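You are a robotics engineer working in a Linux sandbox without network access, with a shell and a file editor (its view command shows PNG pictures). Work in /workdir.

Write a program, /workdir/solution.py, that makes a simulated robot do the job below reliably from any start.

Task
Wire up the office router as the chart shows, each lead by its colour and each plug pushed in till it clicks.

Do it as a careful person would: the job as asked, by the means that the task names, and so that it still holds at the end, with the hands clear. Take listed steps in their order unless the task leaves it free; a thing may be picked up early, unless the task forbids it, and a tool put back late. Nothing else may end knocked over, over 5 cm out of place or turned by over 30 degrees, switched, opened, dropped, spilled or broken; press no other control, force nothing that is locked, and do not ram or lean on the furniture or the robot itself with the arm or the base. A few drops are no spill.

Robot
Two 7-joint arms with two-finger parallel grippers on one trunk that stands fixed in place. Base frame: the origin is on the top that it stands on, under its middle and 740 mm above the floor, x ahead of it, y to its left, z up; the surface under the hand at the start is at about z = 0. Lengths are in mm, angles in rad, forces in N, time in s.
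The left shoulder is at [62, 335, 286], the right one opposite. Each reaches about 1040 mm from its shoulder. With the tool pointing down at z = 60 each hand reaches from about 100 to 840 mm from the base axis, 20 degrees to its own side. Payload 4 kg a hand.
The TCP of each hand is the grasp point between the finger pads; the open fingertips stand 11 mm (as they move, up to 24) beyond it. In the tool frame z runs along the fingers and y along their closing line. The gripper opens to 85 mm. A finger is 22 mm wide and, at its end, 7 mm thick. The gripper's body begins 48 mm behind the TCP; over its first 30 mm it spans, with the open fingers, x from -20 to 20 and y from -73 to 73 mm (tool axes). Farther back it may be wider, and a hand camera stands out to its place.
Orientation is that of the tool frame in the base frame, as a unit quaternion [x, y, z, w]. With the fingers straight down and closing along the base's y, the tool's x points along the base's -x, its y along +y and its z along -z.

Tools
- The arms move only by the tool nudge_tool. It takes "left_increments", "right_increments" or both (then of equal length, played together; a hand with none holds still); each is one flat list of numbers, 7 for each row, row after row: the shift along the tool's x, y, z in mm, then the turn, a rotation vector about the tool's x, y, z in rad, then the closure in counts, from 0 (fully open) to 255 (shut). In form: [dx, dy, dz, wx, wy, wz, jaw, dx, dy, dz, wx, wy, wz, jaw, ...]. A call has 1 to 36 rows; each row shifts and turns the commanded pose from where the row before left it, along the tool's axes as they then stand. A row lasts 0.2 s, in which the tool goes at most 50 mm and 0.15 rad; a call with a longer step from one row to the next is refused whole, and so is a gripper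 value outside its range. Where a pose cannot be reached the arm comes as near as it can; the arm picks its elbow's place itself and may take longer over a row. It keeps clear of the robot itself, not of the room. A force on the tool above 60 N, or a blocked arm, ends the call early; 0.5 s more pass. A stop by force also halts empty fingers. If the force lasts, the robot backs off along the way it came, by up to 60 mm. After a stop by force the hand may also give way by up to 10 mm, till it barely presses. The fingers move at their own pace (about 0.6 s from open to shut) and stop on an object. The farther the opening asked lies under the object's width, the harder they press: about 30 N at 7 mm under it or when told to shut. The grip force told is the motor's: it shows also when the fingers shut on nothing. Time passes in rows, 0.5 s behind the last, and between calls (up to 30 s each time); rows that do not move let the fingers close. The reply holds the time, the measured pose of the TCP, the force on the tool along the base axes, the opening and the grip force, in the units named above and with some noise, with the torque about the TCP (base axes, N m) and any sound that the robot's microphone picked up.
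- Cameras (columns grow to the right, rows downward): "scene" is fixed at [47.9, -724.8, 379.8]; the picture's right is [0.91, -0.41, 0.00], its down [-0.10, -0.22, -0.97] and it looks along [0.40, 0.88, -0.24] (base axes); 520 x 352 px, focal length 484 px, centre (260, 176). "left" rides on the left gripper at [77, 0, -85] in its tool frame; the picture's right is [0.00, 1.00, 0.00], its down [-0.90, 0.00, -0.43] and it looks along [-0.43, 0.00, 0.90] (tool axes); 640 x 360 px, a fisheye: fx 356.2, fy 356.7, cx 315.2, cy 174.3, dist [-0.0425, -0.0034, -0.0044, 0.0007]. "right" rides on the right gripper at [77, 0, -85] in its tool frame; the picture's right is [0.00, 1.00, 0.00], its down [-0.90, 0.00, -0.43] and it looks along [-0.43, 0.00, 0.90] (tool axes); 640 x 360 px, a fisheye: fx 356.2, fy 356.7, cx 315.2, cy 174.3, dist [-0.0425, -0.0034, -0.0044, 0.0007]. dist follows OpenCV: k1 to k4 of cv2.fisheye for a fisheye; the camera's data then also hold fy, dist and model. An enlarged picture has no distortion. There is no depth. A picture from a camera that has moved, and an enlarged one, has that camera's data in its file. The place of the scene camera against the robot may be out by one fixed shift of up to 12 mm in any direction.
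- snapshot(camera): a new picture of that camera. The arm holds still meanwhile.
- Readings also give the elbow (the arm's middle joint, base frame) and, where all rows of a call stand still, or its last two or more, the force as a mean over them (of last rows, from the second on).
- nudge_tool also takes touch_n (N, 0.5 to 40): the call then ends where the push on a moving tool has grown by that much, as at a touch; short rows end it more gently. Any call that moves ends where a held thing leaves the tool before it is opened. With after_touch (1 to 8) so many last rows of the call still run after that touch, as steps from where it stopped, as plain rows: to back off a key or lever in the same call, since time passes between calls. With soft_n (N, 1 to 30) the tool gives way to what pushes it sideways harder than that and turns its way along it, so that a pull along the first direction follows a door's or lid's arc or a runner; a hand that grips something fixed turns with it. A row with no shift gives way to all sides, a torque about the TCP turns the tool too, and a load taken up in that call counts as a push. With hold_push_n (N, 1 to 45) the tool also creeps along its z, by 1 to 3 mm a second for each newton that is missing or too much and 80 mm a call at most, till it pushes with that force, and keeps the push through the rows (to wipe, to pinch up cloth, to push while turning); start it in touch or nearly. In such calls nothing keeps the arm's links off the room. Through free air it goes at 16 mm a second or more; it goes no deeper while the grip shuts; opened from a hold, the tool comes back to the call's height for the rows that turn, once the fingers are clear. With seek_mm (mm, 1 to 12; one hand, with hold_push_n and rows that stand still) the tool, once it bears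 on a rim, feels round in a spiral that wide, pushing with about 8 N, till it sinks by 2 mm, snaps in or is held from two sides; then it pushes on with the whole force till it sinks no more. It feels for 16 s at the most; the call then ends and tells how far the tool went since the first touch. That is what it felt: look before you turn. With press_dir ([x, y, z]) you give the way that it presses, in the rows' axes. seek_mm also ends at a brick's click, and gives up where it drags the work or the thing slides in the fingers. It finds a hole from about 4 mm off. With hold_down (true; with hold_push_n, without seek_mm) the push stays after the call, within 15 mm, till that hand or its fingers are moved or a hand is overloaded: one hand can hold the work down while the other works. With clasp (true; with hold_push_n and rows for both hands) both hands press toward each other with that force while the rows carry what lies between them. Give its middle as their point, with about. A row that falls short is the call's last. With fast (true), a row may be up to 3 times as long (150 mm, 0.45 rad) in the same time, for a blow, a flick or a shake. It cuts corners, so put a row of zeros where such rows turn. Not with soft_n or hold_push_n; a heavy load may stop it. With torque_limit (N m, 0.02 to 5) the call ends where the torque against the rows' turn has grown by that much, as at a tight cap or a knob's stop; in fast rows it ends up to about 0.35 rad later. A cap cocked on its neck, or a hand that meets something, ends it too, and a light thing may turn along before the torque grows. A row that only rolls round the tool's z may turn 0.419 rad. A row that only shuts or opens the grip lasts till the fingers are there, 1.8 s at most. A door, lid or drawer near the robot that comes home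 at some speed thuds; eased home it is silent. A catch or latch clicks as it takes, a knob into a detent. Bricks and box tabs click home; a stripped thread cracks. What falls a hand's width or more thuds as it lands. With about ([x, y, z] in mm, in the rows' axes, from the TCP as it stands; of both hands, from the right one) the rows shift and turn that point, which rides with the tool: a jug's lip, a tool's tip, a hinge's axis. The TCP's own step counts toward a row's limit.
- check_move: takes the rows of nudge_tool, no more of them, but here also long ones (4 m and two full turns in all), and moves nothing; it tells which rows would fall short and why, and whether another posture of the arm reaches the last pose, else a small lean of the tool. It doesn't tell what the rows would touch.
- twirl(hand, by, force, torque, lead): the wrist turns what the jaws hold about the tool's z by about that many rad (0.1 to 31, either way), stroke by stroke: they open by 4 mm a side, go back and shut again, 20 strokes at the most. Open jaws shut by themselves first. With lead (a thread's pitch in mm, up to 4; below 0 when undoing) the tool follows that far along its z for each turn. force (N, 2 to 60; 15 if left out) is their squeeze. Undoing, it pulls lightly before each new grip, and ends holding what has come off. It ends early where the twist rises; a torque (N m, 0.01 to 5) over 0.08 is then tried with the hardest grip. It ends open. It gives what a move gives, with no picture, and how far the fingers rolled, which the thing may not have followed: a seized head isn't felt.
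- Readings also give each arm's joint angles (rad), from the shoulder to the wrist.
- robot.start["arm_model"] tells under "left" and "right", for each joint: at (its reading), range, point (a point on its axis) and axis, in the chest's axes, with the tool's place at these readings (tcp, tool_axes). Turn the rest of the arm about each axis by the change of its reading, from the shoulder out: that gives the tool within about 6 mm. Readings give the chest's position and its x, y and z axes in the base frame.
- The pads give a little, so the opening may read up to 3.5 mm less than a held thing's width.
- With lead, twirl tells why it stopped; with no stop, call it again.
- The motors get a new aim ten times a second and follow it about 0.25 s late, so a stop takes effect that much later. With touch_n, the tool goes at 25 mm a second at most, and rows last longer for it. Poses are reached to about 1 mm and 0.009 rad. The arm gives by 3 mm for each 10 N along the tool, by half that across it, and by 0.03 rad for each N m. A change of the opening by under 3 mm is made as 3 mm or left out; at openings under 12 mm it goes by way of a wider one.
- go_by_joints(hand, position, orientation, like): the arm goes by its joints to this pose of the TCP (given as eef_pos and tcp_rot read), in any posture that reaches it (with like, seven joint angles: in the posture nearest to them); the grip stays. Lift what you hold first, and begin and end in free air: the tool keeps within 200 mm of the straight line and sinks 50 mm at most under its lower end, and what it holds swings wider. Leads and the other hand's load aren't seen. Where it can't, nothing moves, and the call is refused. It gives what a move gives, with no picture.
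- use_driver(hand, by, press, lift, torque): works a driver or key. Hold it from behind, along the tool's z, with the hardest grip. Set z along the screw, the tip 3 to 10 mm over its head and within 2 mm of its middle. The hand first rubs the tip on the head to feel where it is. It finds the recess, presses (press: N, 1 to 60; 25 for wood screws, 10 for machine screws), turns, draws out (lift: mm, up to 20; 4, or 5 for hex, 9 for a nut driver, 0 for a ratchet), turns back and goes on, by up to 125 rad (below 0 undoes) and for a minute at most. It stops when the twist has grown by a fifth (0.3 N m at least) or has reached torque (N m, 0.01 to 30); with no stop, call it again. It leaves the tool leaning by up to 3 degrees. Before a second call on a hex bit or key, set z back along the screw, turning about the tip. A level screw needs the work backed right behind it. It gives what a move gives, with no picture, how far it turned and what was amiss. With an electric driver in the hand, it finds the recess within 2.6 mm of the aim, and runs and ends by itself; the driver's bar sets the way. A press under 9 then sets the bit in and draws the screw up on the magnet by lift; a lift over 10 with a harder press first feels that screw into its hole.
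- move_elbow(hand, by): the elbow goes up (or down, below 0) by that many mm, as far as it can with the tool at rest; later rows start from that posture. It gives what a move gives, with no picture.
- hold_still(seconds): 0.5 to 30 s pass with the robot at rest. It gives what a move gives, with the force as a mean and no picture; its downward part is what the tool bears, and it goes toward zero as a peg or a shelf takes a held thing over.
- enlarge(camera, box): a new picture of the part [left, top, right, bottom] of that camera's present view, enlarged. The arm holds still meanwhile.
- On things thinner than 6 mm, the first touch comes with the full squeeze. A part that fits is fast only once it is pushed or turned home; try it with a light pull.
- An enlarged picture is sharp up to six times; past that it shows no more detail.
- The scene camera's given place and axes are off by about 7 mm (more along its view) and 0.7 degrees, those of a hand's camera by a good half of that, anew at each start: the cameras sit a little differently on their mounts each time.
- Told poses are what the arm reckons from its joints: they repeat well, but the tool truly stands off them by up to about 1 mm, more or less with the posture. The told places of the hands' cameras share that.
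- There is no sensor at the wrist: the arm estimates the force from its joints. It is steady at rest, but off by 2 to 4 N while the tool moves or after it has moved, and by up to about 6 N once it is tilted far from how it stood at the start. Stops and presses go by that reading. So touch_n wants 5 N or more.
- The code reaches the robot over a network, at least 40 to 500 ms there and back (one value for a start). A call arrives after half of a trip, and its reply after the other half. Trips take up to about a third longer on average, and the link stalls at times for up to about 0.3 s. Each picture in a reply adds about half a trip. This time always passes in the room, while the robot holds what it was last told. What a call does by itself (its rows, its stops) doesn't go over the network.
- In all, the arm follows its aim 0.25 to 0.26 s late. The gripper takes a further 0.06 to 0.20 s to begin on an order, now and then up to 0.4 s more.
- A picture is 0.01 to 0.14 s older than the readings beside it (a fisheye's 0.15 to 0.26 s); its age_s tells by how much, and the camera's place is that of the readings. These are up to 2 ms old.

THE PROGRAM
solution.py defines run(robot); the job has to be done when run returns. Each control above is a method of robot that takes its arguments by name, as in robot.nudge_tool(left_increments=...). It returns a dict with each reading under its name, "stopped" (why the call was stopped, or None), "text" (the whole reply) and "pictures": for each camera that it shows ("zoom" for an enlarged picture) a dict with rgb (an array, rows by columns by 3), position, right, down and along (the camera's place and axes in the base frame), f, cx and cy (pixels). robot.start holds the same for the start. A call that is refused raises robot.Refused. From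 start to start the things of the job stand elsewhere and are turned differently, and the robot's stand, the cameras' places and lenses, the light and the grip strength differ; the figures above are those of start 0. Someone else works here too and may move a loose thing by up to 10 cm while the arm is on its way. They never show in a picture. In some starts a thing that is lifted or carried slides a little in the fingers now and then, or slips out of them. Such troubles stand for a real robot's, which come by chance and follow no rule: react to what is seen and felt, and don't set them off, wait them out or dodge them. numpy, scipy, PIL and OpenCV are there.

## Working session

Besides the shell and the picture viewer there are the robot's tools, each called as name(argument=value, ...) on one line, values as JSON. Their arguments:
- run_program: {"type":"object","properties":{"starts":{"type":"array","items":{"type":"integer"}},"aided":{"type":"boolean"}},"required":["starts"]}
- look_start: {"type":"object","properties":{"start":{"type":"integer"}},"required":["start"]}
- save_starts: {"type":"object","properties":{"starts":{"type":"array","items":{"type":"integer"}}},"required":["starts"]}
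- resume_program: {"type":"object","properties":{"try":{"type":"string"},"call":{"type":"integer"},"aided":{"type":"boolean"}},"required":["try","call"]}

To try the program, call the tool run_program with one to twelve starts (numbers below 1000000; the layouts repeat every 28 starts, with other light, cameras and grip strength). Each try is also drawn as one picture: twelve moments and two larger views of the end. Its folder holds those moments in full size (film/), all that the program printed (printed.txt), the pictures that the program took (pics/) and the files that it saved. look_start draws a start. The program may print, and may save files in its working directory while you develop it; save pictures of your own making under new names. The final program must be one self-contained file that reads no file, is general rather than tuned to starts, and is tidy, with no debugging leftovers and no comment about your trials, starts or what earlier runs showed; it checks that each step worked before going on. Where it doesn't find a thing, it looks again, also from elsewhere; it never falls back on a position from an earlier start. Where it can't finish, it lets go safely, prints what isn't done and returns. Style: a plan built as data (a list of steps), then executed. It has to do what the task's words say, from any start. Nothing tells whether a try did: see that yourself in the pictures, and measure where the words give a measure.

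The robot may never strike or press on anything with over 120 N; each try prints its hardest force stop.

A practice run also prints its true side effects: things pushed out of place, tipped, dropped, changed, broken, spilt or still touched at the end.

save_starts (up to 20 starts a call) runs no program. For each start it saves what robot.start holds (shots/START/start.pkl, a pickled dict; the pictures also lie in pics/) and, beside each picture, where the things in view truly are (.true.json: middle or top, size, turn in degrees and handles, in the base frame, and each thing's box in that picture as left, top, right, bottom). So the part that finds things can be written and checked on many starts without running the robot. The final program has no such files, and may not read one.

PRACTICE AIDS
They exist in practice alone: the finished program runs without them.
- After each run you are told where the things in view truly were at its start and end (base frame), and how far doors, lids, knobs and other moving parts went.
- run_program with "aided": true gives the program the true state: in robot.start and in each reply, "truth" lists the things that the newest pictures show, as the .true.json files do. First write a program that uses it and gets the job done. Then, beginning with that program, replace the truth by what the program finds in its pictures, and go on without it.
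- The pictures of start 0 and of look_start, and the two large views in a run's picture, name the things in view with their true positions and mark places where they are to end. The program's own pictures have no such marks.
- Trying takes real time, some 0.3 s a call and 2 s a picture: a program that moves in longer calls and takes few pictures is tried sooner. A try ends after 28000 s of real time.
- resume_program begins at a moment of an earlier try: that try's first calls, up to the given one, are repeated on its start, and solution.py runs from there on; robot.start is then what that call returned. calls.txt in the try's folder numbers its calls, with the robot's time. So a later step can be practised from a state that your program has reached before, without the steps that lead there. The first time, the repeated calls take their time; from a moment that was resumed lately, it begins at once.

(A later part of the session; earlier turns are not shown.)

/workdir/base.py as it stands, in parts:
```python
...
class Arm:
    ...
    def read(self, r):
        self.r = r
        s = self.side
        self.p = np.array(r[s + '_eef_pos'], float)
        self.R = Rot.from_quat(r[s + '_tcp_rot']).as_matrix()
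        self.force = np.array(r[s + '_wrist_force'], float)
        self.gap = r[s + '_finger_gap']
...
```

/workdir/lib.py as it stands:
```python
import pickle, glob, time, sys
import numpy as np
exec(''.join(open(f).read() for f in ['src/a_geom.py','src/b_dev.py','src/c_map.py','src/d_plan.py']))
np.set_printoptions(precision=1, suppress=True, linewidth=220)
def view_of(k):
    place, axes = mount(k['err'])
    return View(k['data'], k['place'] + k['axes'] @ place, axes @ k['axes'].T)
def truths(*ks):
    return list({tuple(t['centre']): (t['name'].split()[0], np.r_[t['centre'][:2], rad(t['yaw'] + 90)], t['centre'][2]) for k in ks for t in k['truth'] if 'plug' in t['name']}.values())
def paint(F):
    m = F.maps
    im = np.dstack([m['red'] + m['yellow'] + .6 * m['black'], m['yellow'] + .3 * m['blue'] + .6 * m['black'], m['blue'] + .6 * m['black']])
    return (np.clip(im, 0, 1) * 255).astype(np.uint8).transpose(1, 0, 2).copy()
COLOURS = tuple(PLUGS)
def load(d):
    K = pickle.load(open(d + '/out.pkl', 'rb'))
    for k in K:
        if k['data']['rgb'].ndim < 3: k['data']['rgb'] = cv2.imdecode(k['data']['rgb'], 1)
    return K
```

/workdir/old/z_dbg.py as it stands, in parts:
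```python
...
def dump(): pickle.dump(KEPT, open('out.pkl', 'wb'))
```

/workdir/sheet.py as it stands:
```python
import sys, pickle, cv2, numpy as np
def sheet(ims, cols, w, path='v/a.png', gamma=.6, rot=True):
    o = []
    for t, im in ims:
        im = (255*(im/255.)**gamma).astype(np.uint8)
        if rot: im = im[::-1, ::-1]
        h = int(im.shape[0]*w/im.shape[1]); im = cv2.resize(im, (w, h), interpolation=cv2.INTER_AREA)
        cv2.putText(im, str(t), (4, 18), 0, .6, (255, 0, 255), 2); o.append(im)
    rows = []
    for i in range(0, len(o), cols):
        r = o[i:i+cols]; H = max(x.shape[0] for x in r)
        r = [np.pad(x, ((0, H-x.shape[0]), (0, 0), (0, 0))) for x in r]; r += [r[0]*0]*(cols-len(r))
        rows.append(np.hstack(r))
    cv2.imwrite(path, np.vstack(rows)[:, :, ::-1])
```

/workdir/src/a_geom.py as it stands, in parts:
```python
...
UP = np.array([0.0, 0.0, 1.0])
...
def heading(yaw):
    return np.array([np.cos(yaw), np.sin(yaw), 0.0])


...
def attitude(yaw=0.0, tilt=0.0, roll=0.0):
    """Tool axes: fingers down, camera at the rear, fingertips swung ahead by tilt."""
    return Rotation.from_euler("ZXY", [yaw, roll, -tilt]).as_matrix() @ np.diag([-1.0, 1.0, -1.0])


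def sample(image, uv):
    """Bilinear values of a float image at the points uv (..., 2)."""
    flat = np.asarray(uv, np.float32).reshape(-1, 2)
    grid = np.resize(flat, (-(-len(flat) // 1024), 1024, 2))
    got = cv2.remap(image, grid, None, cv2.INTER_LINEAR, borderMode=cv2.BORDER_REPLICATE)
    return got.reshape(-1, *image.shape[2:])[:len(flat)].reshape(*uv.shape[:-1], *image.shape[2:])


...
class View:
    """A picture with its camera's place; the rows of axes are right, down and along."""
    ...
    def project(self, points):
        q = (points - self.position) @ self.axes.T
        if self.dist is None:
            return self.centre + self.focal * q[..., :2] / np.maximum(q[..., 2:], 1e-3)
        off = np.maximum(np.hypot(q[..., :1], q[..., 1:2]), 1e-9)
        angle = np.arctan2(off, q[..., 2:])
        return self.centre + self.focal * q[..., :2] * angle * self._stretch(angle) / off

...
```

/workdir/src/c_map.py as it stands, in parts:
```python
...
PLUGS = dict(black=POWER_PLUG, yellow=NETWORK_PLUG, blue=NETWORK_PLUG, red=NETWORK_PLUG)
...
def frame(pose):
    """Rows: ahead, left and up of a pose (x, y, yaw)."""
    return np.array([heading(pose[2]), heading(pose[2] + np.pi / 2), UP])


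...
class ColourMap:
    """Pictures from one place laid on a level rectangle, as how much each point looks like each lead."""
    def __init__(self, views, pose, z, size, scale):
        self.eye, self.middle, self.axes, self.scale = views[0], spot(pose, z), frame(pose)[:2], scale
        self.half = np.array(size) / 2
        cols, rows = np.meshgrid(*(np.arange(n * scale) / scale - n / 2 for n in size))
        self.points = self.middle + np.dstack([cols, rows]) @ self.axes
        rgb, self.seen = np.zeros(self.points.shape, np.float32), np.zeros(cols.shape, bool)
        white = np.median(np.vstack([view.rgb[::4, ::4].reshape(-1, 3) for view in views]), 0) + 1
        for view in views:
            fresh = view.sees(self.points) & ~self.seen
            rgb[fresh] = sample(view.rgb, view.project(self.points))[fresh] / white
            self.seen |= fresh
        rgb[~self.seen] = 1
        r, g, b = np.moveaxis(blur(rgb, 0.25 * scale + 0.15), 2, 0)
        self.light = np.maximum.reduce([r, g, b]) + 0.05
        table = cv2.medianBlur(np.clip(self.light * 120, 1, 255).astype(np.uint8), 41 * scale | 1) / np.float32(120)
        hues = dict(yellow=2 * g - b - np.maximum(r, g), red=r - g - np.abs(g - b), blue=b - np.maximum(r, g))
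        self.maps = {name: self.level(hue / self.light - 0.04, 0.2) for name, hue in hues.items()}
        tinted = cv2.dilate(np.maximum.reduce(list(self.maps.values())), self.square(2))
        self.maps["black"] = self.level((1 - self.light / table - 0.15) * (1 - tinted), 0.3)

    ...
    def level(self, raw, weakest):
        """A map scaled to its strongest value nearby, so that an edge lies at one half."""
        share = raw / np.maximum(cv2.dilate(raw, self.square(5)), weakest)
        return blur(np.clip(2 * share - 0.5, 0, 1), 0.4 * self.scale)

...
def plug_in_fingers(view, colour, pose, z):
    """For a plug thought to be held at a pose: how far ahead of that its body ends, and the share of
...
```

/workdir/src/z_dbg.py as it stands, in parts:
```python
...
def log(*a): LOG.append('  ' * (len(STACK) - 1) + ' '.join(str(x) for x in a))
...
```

View /workdir/v/b.png

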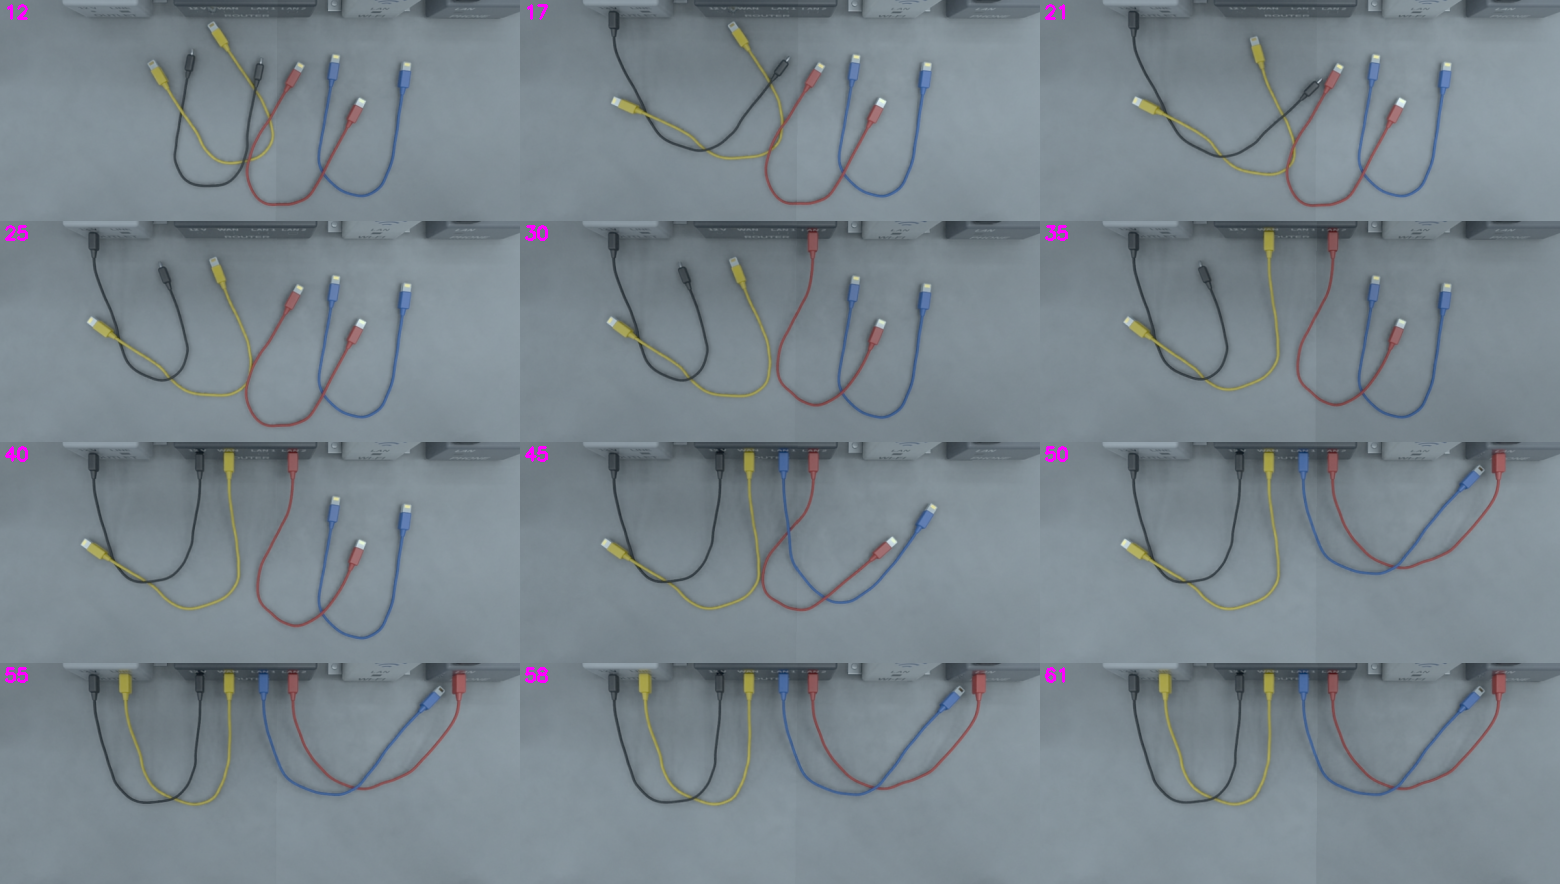

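View /workdir/v/a.png

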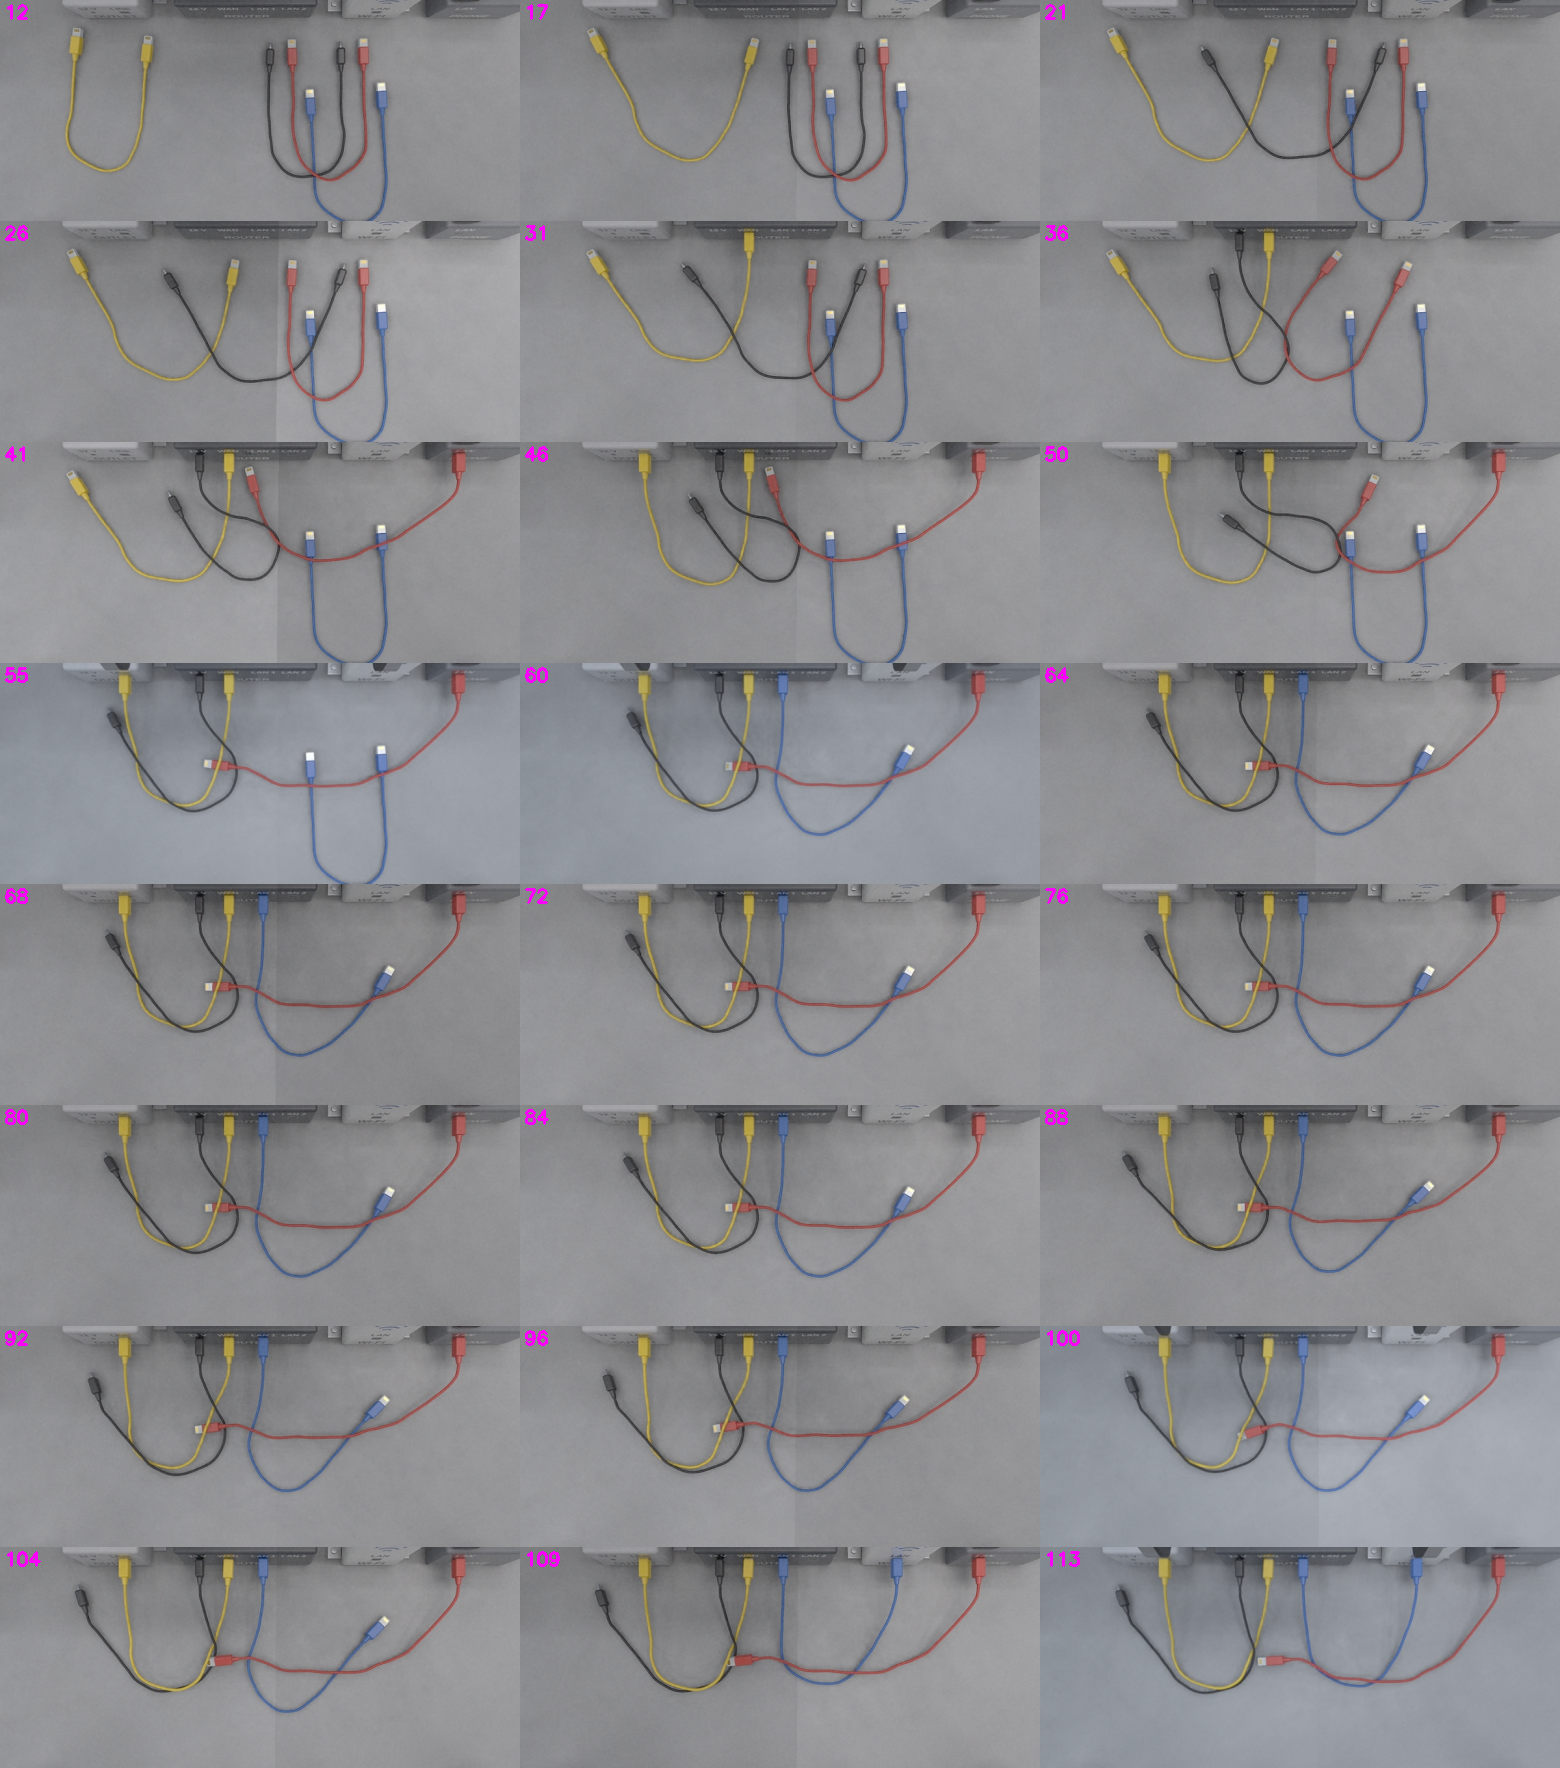

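```bash
cd /workdir && grep -n -A1 '>inspect' runs/012_start8/log.txt | grep pic | head -14 | cut -c1-120; awk '/#230 /,/#262 /' runs/012_start8/log.txt | cut -c1-150 | grep -v 'survey\|plan_moves' | sed 's/stopped in row.*asked.*J/TOUCH J/' ; grep -A3 '#670 ' runs/012_start8/log.txt | cut -c1-420;  grep -A1 '>inspect \[left, yellow' runs/012_start1/log.txt | grep pic
```

```text
57-    pic 15 T: yel(391,174,7,-7,90)
65-      pic 16 T: yel(389,45,34,0,90)
93-    pic 20 T: bla(383,-16,7,-4,90)
121-    pic 24 T: yel(388,44,7,-16,90)
129-      pic 25 T: yel(389,44,35,0,90)
157-    pic 29 T: yel(387,42,7,-11,90)
165-      pic 30 T: yel(388,44,36,0,90)
200-    pic 34 T: bla(384,-124,7,-20,90)
208-      pic 35 T: bla(388,87,36,0,90)
245-    pic 39 T: red(385,-158,7,-26,90)
253-      pic 40 T: red(388,-289,36,0,90)
284-    pic 44 T: yel(405,281,7,32,90)
292-      pic 45 T: yel(389,198,35,0,90)
327-    pic 49 T: red(408,12,7,15,90)
      #230 305s r [417.4  88.  150. ] F [ 1.5 -0.3 -0.6] g 21.6    J [ 0.5  0.9 -0.8  1.3  0.6  1.2  1.8]
      #231 310s r [ 399.  -519.   441.2] F [ 0.7  0.6 -1.2] g 21.6    J [-1.1  0.3 -0.8  1.2  0.2  1.7  2.6]
  =choose_grasp [Move(black0 [348.  107.2  53.6]->[431.6 242.6] SEAT 0.21), Grasp(left t0 r0)]
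  #233 313s l [343.3 103.9 151.9] F [-1.3 -0.4 -0.4] g 22.3    J [ 0.2  0.4 -0.6  2.   0.3  0.8  1.2]
  pic 52 T: bla(348,106,8,53,85)
  #235 315s l [343.4 101.7  73.8] F [-0.7  0.2 -0.2] g 22.3    J [ 0.3  0.6 -0.5  2.1  0.5  0.6  1.1]
  #236 317s l [343.2 102.3  28.3] F [ 0.8 -0.6  0. ] g 22.3    J [ 0.4  0.7 -0.4  2.1  0.6  0.5  1. ]
  #237 318s l [343.4 102.3  28.4] F [ 0.9 -0.7  0.4] g 12.7    J [ 0.4  0.7 -0.4  2.1  0.6  0.5  1. ]
  >inspect [left, black, 0.00, 2.00]
    pic 53 T: bla(346,107,8,54,85)
  =inspect [3.07, 0.9300252]
  #239 320s l [343.5 102.3  40.5] F [ 0.   0.4 -1.5] g 12.7    J [ 0.4  0.6 -0.4  2.1  0.5  0.5  1. ]
  #240 321s l [343.2 102.2  83.7] F [-0.4 -0.3 -0.9] g 12.7    J [ 0.3  0.5 -0.5  2.1  0.5  0.6  1.1]
  #241 324s l [381.6 241.9  82.9] F [-0.2 -0.7 -0.7] g 13.2    J [-0.3  0.6 -0.8  2.2  0.7  0.7  2.2]
  >insert [left, Move(black0 [348.1 106.   54.3]->[432.2 242.7] SEAT 0.21), 0.00, 2.00, 3.07]
    #242 326s l [378.8 241.7  59.2] F [1.3 0.  0.1] g 13.2    J [-0.3  0.6 -0.7  2.2  0.8  0.6  2.1]
    >inspect [left, black, 0.00, 2.00]
      pic 54 T: bla(384,242,39,0,86)
    =inspect [3.07, 0.9819452]
    #244 327s l [409.9 241.9  59.5] F [-0.6 -0.5 -0.3] g 12.7    J [-0.3  0.7 -0.8  2.1  0.8  0.7  2.1]
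    #245 328s l [410.6 241.4  59.3] F [-1.1 -1.1 -0.3] g 12.7    J [-0.3  0.7 -0.8  2.1  0.8  0.7  2.1]
    #246 329s l [411.  242.6  58.2] F [-1.6 -1.  -0.7] g 12.7    J [-0.3  0.7 -0.8  2.1  0.8  0.7  2.1]
    #247 330s l [411.1 242.6  58.4] F [-1.6 -1.  -0.7] g 12.7    J [-0.3  0.7 -0.8  2.1  0.8  0.7  2.1]
    #248 331s l [410.9 242.5  56.9] F [-1.3 -1.1 -0.1] g 12.7    J [-0.3  0.7 -0.7  2.1  0.8  0.6  2.1]
    #249 332s l [411.1 242.7  58.3] F [-1.6 -1.  -0.2] g 12.7    J [-0.3  0.7 -0.8  2.1  0.8  0.7  2.1]
    #250 333s l [419.1 242.8  58.7] F [-8.7 -0.9  2.9] g 12.7    J [-0.3  0.7 -0.8  2.1  0.8  0.7  2.2]
    >push [left, [1. 0. 0.], [-1.6 -1.  -0.2], [425.7 242.7  57.8]]
      #251 334s l [420.9 242.8  58.7] F [-12.4  -1.7   3.3] g 12.7    J [-0.3  0.7 -0.8  2.1  0.8  0.7  2.2]
      #252 335s l [421.4 243.   58.9] F [-17.3  -0.3   5.8] g 12.7    J [-0.3  0.7 -0.8  2.   0.8  0.7  2.2]
      #253 336s l [422.2 242.7  59.3] F [-22.    0.4   6.2] g 12.7    J [-0.3  0.7 -0.8  2.   0.8  0.7  2.2]
      #254 337s l [422.5 242.7  59.4] F [-24.9  -0.7   5.4] g 12.7    J [-0.3  0.7 -0.8  2.   0.7  0.7  2.2]
      #255 338s l [422.8 243.   59.5] F [-30.8  -1.5   4.8] g 12.7    J [-0.3  0.7 -0.8  2.   0.7  0.7  2.2]
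      #256 339s l [423.8 242.9  59.4] F [-35.5   0.2   6.1] g 12.7    J [-0.3  0.7 -0.8  2.   0.7  0.8  2.2]
      #257 340s l [422.9 242.9  58.2] F [ 1.4 -1.5 -4.6] g 12.7    J [-0.3  0.7 -0.8  2.1  0.8  0.7  2.2]
    =push False
    !! the black plug did not click
  !! the black plug did not click
>let_go [left]
  #258 341s l [380.3 243.5  60.1] F [ 1.  -0.3 -0.6] g 12.7    J [-0.3  0.6 -0.7  2.2  0.8  0.6  2.1]
  #259 343s l [380.1 243.4  30.1] F [-0.5  0.  -0.6] g 12.7    J [-0.2  0.7 -0.6  2.2  0.9  0.5  2. ]
  #260 344s l [380.  243.4  30. ] F [-0.5  0.1 -0.4] g 22.1    J [-0.2  0.7 -0.6  2.2  0.9  0.5  2. ]
  #261 345s l [380.2 243.8  60.9] F [-0.1  0.  -1.8] g 22.1    J [-0.3  0.6 -0.8  2.2  0.8  0.6  2.1]
  >park [right]
  #262 347s l [380.7 243.2 151. ] F [-0.3  0.4 -1.5] g 21.6    J [-0.5  0.5 -1.   2.1  0.5  0.9  2.3]
  #670 894s r [421.6  44.6 149.9] F [ 1.5  0.2 -1.9] g 21.6    J [-2.2 -0.7 -2.8  1.5 -0.3  1.1  2.6]
  #671 897s r [ 423.1 -288.4  151.2] F [ 3.9  1.3 -0.7] g 21.6    J [-3.  -0.2 -3.1  2.2  0.   0.5  3.1]
  #672 898s r [ 422.9 -287.6  105.1] F [1.3 0.7 1.2] g 21.6   ['right hand out of reach, approached as far as the arm can: row 2 (row 2: joint 3, 7 at its end (1 is at the shoulder); short by 23.0 mm and 0.017 rad)'] J [-3.  -0.3 -3.1  2.3 -0.   0.3  3.1]
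  !! the right hand did not get where it was sent
    pic 33 T: yel(383,318,7,-3,90)
    pic 56 T: yel(385,187,7,-15,90)
      pic 57 T: yel(388,44,30,0,110)
    pic 61 T: yel(391,300,7,26,91)
      pic 62 T: yel(386,198,35,0,90)
    pic 66 T: yel(394,43,7,-26,90)
      pic 67 T: yel(388,46,35,0,90)
```

```bash
cd /workdir && python3 - <<'EOF'
from lib import *
from sheet import sheet
K = load('runs/012_start8'); K1 = load('runs/012_start1'); K2 = load('runs/012_start2')
ims = [(('8', i), K[i]['data']['rgb']) for i in (15, 16, 24, 25, 30, 53, 54)] + [(('1', i), K1[i]['data']['rgb']) for i in (56, 57)]
ids = [i for i, k in enumerate(K2) if k['tag'] == 'inspect']
ims += [(('2', ids[3]), K2[ids[3]]['data']['rgb'])]
sheet(ims, 5, 300, gamma=.8)
EOF
grep -o '#[0-9]* [0-9]*s r.*J \[.*' runs/012_start8/log.txt | sed 's/F.*J/J/' | awk 'NR%9==0' | cut -c1-100
```

```text
#33 55s r [387.5 175.4 148.7] J [ 0.7  1.  -0.8  1.1  0.6  1.3  1.7]
#45 69s r [382.3  44.8  29.2] J [ 0.4  0.9 -0.7  1.7  0.8  0.9  1.6]
#59 88s r [379.8 -16.2  37.4] J [ 0.3  0.9 -0.7  1.8  0.8  0.8  1.6]
#72 109s r [384.8  46.   71.1] J [ 0.4  0.8 -0.7  1.6  0.7  0.9  1.5]
#83 123s r [382.9  44.6  29.8] J [ 0.4  0.9 -0.7  1.7  0.8  0.9  1.7]
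#97 142s r [384.   42.6  79.6] J [ 0.4  0.8 -0.7  1.6  0.7  0.9  1.5]
#107 152s r [424.8  45.4  54.9] J [ 0.4  0.9 -0.8  1.5  0.7  1.   1.8]
#120 168s r [ 382.  -123.2   71.9] J [ 0.1  0.7 -0.7  2.   0.7  0.7  1.6]
#131 183s r [417.9  88.5  56.9] J [ 0.5  1.  -0.7  1.4  0.7  1.   1.8]
#140 192s r [429.   88.2  56.3] J [ 0.5  1.  -0.7  1.4  0.7  1.   1.8]
#154 210s r [ 377.  -153.6   39.7] J [ 0.4  0.6 -0.4  2.2  1.1  0.5  0.9]
#164 222s r [ 423.4 -290.    56.8] J [-0.2  0.6 -0.5  2.3  1.3  0.3  1.8]
#178 240s r [390.4 276.2  38.9] J [ 0.8  1.2 -0.8  1.1  1.   1.1  2.1]
#188 252s r [418.6 197.1  56.8] J [ 0.8  1.  -0.7  1.2  0.9  1.1  1.6]
#200 267s r [403.4  11.  148.7] J [ 0.2  0.8 -0.9  1.6  0.7  1.1  2.1]
#211 282s r [ 379.2 -108.3   59.9] J [ 0.1  0.7 -0.8  2.   0.8  0.7  1.8]
#222 296s r [425.9  88.3  56.9] J [ 0.5  1.  -0.8  1.4  0.7  1.   1.8]
#231 310s r [ 399.  -519.   441.2] J [-1.1  0.3 -0.8  1.2  0.2  1.7  2.6]
#310 412s r [372.5 223.3 151. ] J [ 0.7  0.9 -0.8  1.2  0.9  1.2  2. ]
#325 431s r [374.1 223.1  73.1] J [ 0.7  1.  -0.8  1.3  1.   1.   2. ]
#339 451s r [374.2 223.8  27.9] J [ 0.7  1.1 -0.8  1.3  1.   0.9  1.9]
#353 470s r [373.7 225.   28.1] J [ 0.7  1.1 -0.8  1.3  1.   0.9  1.9]
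#368 488s r [372.8 225.5  27.5] J [ 0.7  1.1 -0.8  1.3  1.   0.9  1.9]
#382 508s r [372.2 226.4  80.3] J [ 0.7  1.  -0.8  1.3  1.   1.   2. ]
#395 529s r [370.4 255.9  26.4] J [ 0.9  1.1 -0.7  1.4  1.3  0.8  1.6]
#405 546s r [356.9   0.7 408.8] J [ 0.3  0.7 -1.1  0.9  0.3  2.   2. ]
#419 566s r [368.3 323.1  26.4] J [ 1.1  1.3 -0.6  0.8  1.1  1.3  1.4]
#447 612s r [369.4 257.6  39. ] J [-1.6 -1.1 -2.4  1.3 -0.6  0.7  2.7]
#460 631s r [ 337.8 -170.7   73.3] J [-1.9 -0.5 -2.4  2.3 -0.3  0.4  2.1]
#471 645s r [ 408.5 -169.2   56.9] J [-2.5 -0.5 -2.9  2.3 -0.1  0.2  2.8]
#480 654s r [ 423.4 -170.1   57.1] J [-2.6 -0.5 -2.9  2.2 -0.1  0.2  2.8]
#660 884s r [428.1  45.3  54.9] J [-2.2 -0.8 -2.8  1.5 -0.3  0.9  2.6]
#669 894s r [421.2  45.7 105.5] J [-2.2 -0.7 -2.8  1.5 -0.3  1.   2.6]
#678 908s r [421.2 197.   56.3] J [-1.9 -1.  -2.6  1.2 -0.3  0.9  2.3]
#687 917s r [413.7 197.8 107.2] J [-1.9 -0.9 -2.6  1.2 -0.2  1.   2.3]
#696 927s r [425.7  88.5  56. ] J [-2.1 -0.9 -2.7  1.4 -0.4  0.9  2.6]
#705 937s r [417.4  88.8 149.4] J [-2.1 -0.7 -2.7  1.3 -0.3  1.1  2.6]
#714 948s r [ 421.9 -170.1   56.8] J [-2.5 -0.5 -2.9  2.2 -0.2  0.2  2.9]
#723 960s r [355.    1.2 408.2] J [-2.3 -0.5 -2.7  0.9 -0.4  2.   2.6]
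```

View /workdir/v/a.png

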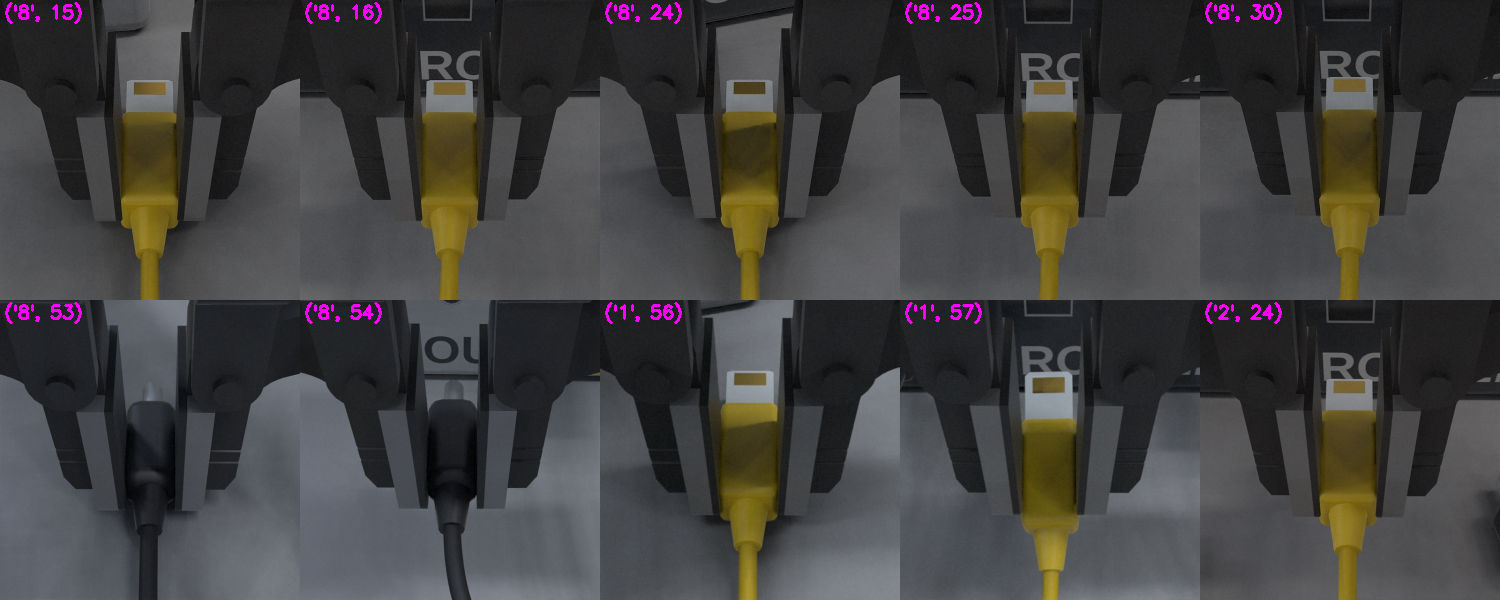

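```bash
cd /workdir && grep -h '#4[0-4][0-9] ' runs/012_start8/log.txt | grep -v check | sed 's/stopped in row.*asked.*J/TOUCH J/; s/^ *//' | cut -c1-140 | awk 'NR>8 && NR<36'; grep -h -B2 -A2 thud runs/012_start8/log.txt | head -12 | cut -c1-170; python3 - <<'EOF'
import re,glob
for d in sorted(glob.glob('/workdir/runs/012_*')):
    L=open(d+'/log.txt').read().split('\n'); f=[]
    for i,l in enumerate(L):
        if re.match(r'  >(insert|let_go)', l) and L[i-1].strip().startswith('#'):
            m=re.search(r'F \[(.*?)\]',L[i-1]); v=[float(x) for x in m.group(1).split()]; f.append(round(sum(x*x for x in v)**.5))
    print(d[-8:],f)
EOF
```

```text
#412 555s r [367.5 251.6  26.5] F [ 2.1 -0.8  1.6] g 21.6    J [ 0.9  1.1 -0.6  1.4  1.2  0.9  1.5]
#413 556s r [367.2 251.7  26.7] F [ 1.3 -0.3  1.6] g 12.7    J [ 0.9  1.1 -0.6  1.4  1.2  0.9  1.5]
#415 557s r [367.5 251.6  38.4] F [ 0.7 -1.3 -0.2] g 12.7    J [ 0.9  1.1 -0.6  1.4  1.2  0.9  1.5]
#416 559s r [367.6 251.   78.5] F [ 2.1  0.5 -1.3] g 12.7    J [ 0.9  1.  -0.7  1.3  1.2  1.   1.5]
#417 561s r [367.5 323.3  78.9] F [ 1.4 -1.8 -0.5] g 12.7    J [ 1.1  1.2 -0.6  0.8  1.   1.3  1.5]
#418 564s r [368.3 323.2  27.3] F [ 2.5 -1.3  0.9] g 12.7    J [ 1.1  1.3 -0.6  0.8  1.1  1.3  1.4]
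#419 566s r [368.3 323.1  26.4] F [ 2.1 -1.   0.8] g 22.1    J [ 1.1  1.3 -0.6  0.8  1.1  1.3  1.4]
#420 567s r [368.6 322.9  56.5] F [ 0.8 -0.7 -1.4] g 22.1    J [ 1.1  1.2 -0.6  0.8  1.1  1.3  1.5]
#421 568s r [367.2 323.1 148.5] F [ 2.   0.6 -0.3] g 22.3    J [ 1.1  1.1 -0.6  0.7  1.   1.4  1.6]
#422 572s r [356.7   2.  408.9] F [ 0.1 -0.9 -1.6] g 85.2 thud   J [ 0.3  0.7 -1.1  0.9  0.3  2.   2. ]
#425 577s r [ 400.5 -519.3  439.7] F [ 0.9  0.2 -1. ] g 85.2    J [-1.2  0.3 -1.   1.2  0.3  1.8  2.5]
#427 582s l [315.1  77.4 150.3] F [ 0.4  1.  -1.5] g 21.6    J [ 0.4  0.4 -0.5  2.   0.2  0.8  0.4]
#429 583s l [314.3  75.3  71.9] F [0.6 0.2 0.5] g 21.6    J [ 0.5  0.5 -0.4  2.1  0.4  0.6  0.3]
#430 585s l [315.4  74.8  27.8] F [1.4 0.2 3.8] g 22.3    J [ 0.6  0.6 -0.3  2.1  0.4  0.4  0.2]
#431 586s l [316.5  75.   28.4] F [ 3.3 -0.8  1.5] g 14.9    J [ 0.6  0.6 -0.3  2.1  0.4  0.4  0.2]
#433 588s l [316.   74.7  28.5] F [-1.2 -0.7 -0.2] g 21.6    J [ 0.6  0.6 -0.3  2.1  0.4  0.4  0.2]
#434 589s l [314.2  76.1  56.7] F [ 1.1  0.5 -1. ] g 21.6    J [ 0.5  0.6 -0.3  2.1  0.4  0.5  0.3]
#435 591s l [314.4  76.5 150.6] F [-1.  -0.2 -1.9] g 21.6    J [ 0.4  0.4 -0.5  2.   0.2  0.8  0.4]
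#436 595s l [355.5   1.8 410.3] F [ 0.  -1.1 -1.1] g 85.2    J [ 0.3  0.6 -1.   0.9  0.2  2.   2. ]
#439 600s l [399.1 521.7 438.7] F [ 0.  -0.2 -0.6] g 85.2    J [-1.   0.3 -0.7  1.2  0.2  1.7  2.6]
#441 605s r [367.5 257.7 149.9] F [ 2.5 -1.2 -0.1] g 22.1    J [-1.5 -0.9 -2.3  1.3 -0.5  0.9  2.7]
#443 607s r [370.  257.8  72.4] F [ 1.8 -1.2 -0.1] g 22.1    J [-1.6 -1.  -2.3  1.3 -0.6  0.7  2.7]
#444 610s r [369.6 257.4  26.7] F [ 1.5 -0.3  1.9] g 22.1    J [-1.6 -1.1 -2.4  1.3 -0.6  0.7  2.7]
#445 611s r [369.6 257.6  27. ] F [ 1.5 -0.2  2.2] g 12.7    J [-1.6 -1.1 -2.4  1.3 -0.6  0.7  2.7]
#447 612s r [369.4 257.6  39. ] F [ 1.5 -0.3 -1.3] g 12.7    J [-1.6 -1.1 -2.4  1.3 -0.6  0.7  2.7]
#448 614s r [369.9 258.2  79.6] F [ 0.5 -0.8 -1.2] g 12.7    J [-1.6 -1.  -2.3  1.3 -0.6  0.7  2.7]
#449 615s r [368.7 323.9  78.7] F [ 0.9 -1.1 -0.2] g 12.7    J [-1.6 -1.3 -2.2  0.7 -0.5  1.2  2.1]
>survey []
  >park [left]
  #387 517s r [372.6 303.7 147.9] F [-0.2  0.   0.6] g 21.6 thud   J [ 1.   1.1 -0.7  0.6  0.8  1.5  1.7]
  #388 520s r [356.4   0.3 408.4] F [ 0.1  0.7 -1.9] g 84.7    J [ 0.3  0.7 -1.1  0.9  0.3  2.   2. ]
  pic 88 T: bla(382,262,8,31,84) bla(431,88,36,0,90) yel(433,197,36,0,90) yel(433,45,36,0,90) blu(433,-5,36,0,90) blu(334,-185,7,-46,90) red(314,72,10,90,76) red(433,-290
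--
  >park [left]
  #404 542s r [367.7 322.4 148.1] F [ 1.4 -0.5  0.2] g 22.1    J [ 1.1  1.1 -0.6  0.7  1.   1.4  1.6]
  #405 546s r [356.9   0.7 408.8] F [ 1.5  0.5 -0.6] g 85.2 thud   J [ 0.3  0.7 -1.1  0.9  0.3  2.   2. ]
  pic 92 T: bla(379,255,8,19,86) bla(431,88,36,0,90) yel(433,197,36,0,90) yel(433,45,36,0,90) blu(433,-5,36,0,90) blu(344,-179,7,-44,90) red(315,76,10,97,75) red(433,-290
  pic 93 T: bla(379,255,8,19,86) bla(431,88,36,0,90) yel(433,197,36,0,90) yel(433,45,36,0,90) blu(433,-5,36,0,90) blu(344,-179,7,-44,90) red(315,76,10,97,75) red(433,-290
--
2_start1 [2, 1, 2, 1, 1, 2, 0, 2, 1, 1, 1, 1, 2]
_start14 [1, 1, 1, 3, 3, 2, 4, 2, 2, 4, 3, 2, 3, 2, 3, 2]
2_start2 [2, 2, 1, 2, 1, 1, 3, 3, 1, 2, 1]
2_start3 [1, 1, 2, 1, 3, 2, 2, 1, 3]
2_start5 [2, 2, 2, 2, 2, 1, 3, 2, 2]
2_start8 [1, 3, 2, 2, 2, 1, 3, 1, 1, 1, 3, 2, 2, 1, 1, 3, 2, 1]
```

```bash
cd /workdir && python3 - <<'EOF'
import re
s = open('src/c_map.py').read()
s = s.replace("""        hues = dict(yellow=2 * g - b - np.maximum(r, g), red=r - g - np.abs(g - b), blue=b - np.maximum(r, g))
        self.maps = {name: self.level(hue / self.light - 0.04, 0.2) for name, hue in hues.items()}
""", """        hues = dict(yellow=2 * g - b - np.maximum(r, g), red=r - g - np.abs(g - b), blue=b - np.maximum(r, g))
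        self.tints = {name: hue / self.light for name, hue in hues.items()}
        self.maps = {name: self.level(tint - 0.04, 0.2) for name, tint in self.tints.items()}
""")
open('src/c_map.py', 'w').write(s)
EOF
cat > t10.py <<'EOF'
from lib import *
import re
def samples(pats):
    S = []
    for pat in pats:
      for d in sorted(glob.glob('runs/' + pat)):
        K = load(d); L = open(d + '/log.txt').read().split('\n')
        for i, l in enumerate(L):
            m = re.search(r'>inspect \[(\w+), (\w+), (-?[\d.]+), (-?[\d.]+)', l)
            if m and 'pic' in L[i + 1]:
                n = int(L[i + 1].split()[1]); k = K[n]; colour, tilt, th = m[2], float(m[3]), float(m[4])
                yaw = np.arctan2(-k['axes'][0, 1], k['axes'][1, 1]); ax = attitude(yaw, tilt)
                middle = k['place'] + 24 * ax[:, 2] + 3.5 * heading(yaw) + (4.2 - 9 * abs(np.sin(tilt)) - th) * UP
                T = [t for t in k['truth'] if t['name'].startswith(colour + ' plug')]
                t = min(T, key=lambda t: np.linalg.norm(t['centre'] - middle)) if T else None
                S.append(dict(id=(d[5:], n), view=view_of(k), colour=colour, pose=np.r_[middle[:2], yaw], z=middle[2], off=None if t is None else frame([0, 0, yaw]) @ (t['centre'] - middle), tilt=t and t['tilt']))
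    return S
if __name__ == '__main__':
    S = samples(['011_*', '012_*'])
    for s in S: s['view'].rgb = s['view'].rgb.astype(np.uint8)
    pickle.dump([dict(s, view=(s['view'].data, s['view'].position, s['view'].axes)) for s in S], open('inhand.pkl', 'wb'))
    from sheet import sheet
    ims = []
    for c in COLOURS:
        for s in [s for s in S if s['colour'] == c][::3][:16]:
            v = View(s['view'].data, s['view'].position, s['view'].axes); F = ColourMap([v], s['pose'], s['z'] + PLUGS[c].edge, (70, 20), 3)
            ims.append(('', sample(v.rgb, v.project(F.points)).transpose(1, 0, 2)))
    sheet(ims, 24, 60, gamma=.6)
    print(len(S))
EOF
python3 t10.py
```

```text
174
```

View /workdir/v/a.png

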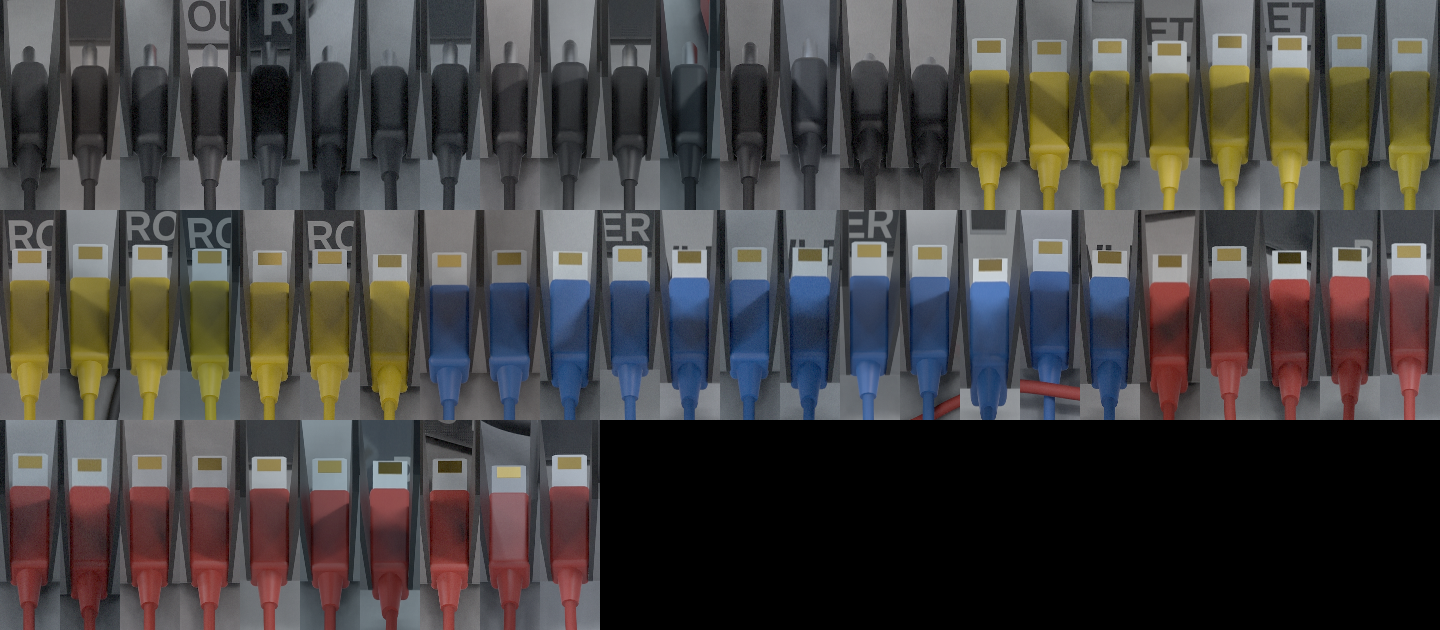

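```bash
cd /workdir && cat > t11.py <<'EOF'
from lib import *
S = pickle.load(open('inhand.pkl', 'rb'))
for s in S: s['view'] = View(*s['view'])
if __name__ == '__main__':
    from sheet import sheet
    R = [plug_in_fingers(s['view'], s['colour'], s['pose'], s['z']) for s in S]
    low = [(s, r) for s, r in zip(S, R) if r[1] < 0.85]
    sheet([('%s %.2f' % (s['id'][1], r[1]), s['view'].data['rgb']) for s, r in low], 8, 190, gamma=.5)
    for c in COLOURS:
        e = np.array([r[0] - s['off'][0] for s, r in zip(S, R) if s['colour'] == c and s['off'] is not None])
        print(c, len(e), 'median %.2f' % np.median(e), np.percentile(e, [0, 10, 90, 100]))
    print([s['id'] for s, r in low])
EOF
python3 t11.py
```

```text
black 53 median 1.47 [-1.1  0.   3.   3.5]
yellow 44 median -0.40 [-11.5  -2.1   1.6   2.6]
blue 34 median -0.46 [-2.5 -1.2  0.8  1.3]
red 43 median -0.34 [-1.9 -1.6  1.2  1.9]
[('012_start14', 25), ('012_start2', 24), ('012_start2', 39), ('012_start8', 16), ('012_start8', 25), ('012_start8', 30), ('012_start8', 63), ('012_start8', 67), ('012_start8', 71), ('012_start8', 75), ('012_start8', 79), ('012_start8', 83), ('012_start8', 87), ('012_start8', 99), ('012_start8', 112), ('012_start8', 116), ('012_start8', 125)]
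```

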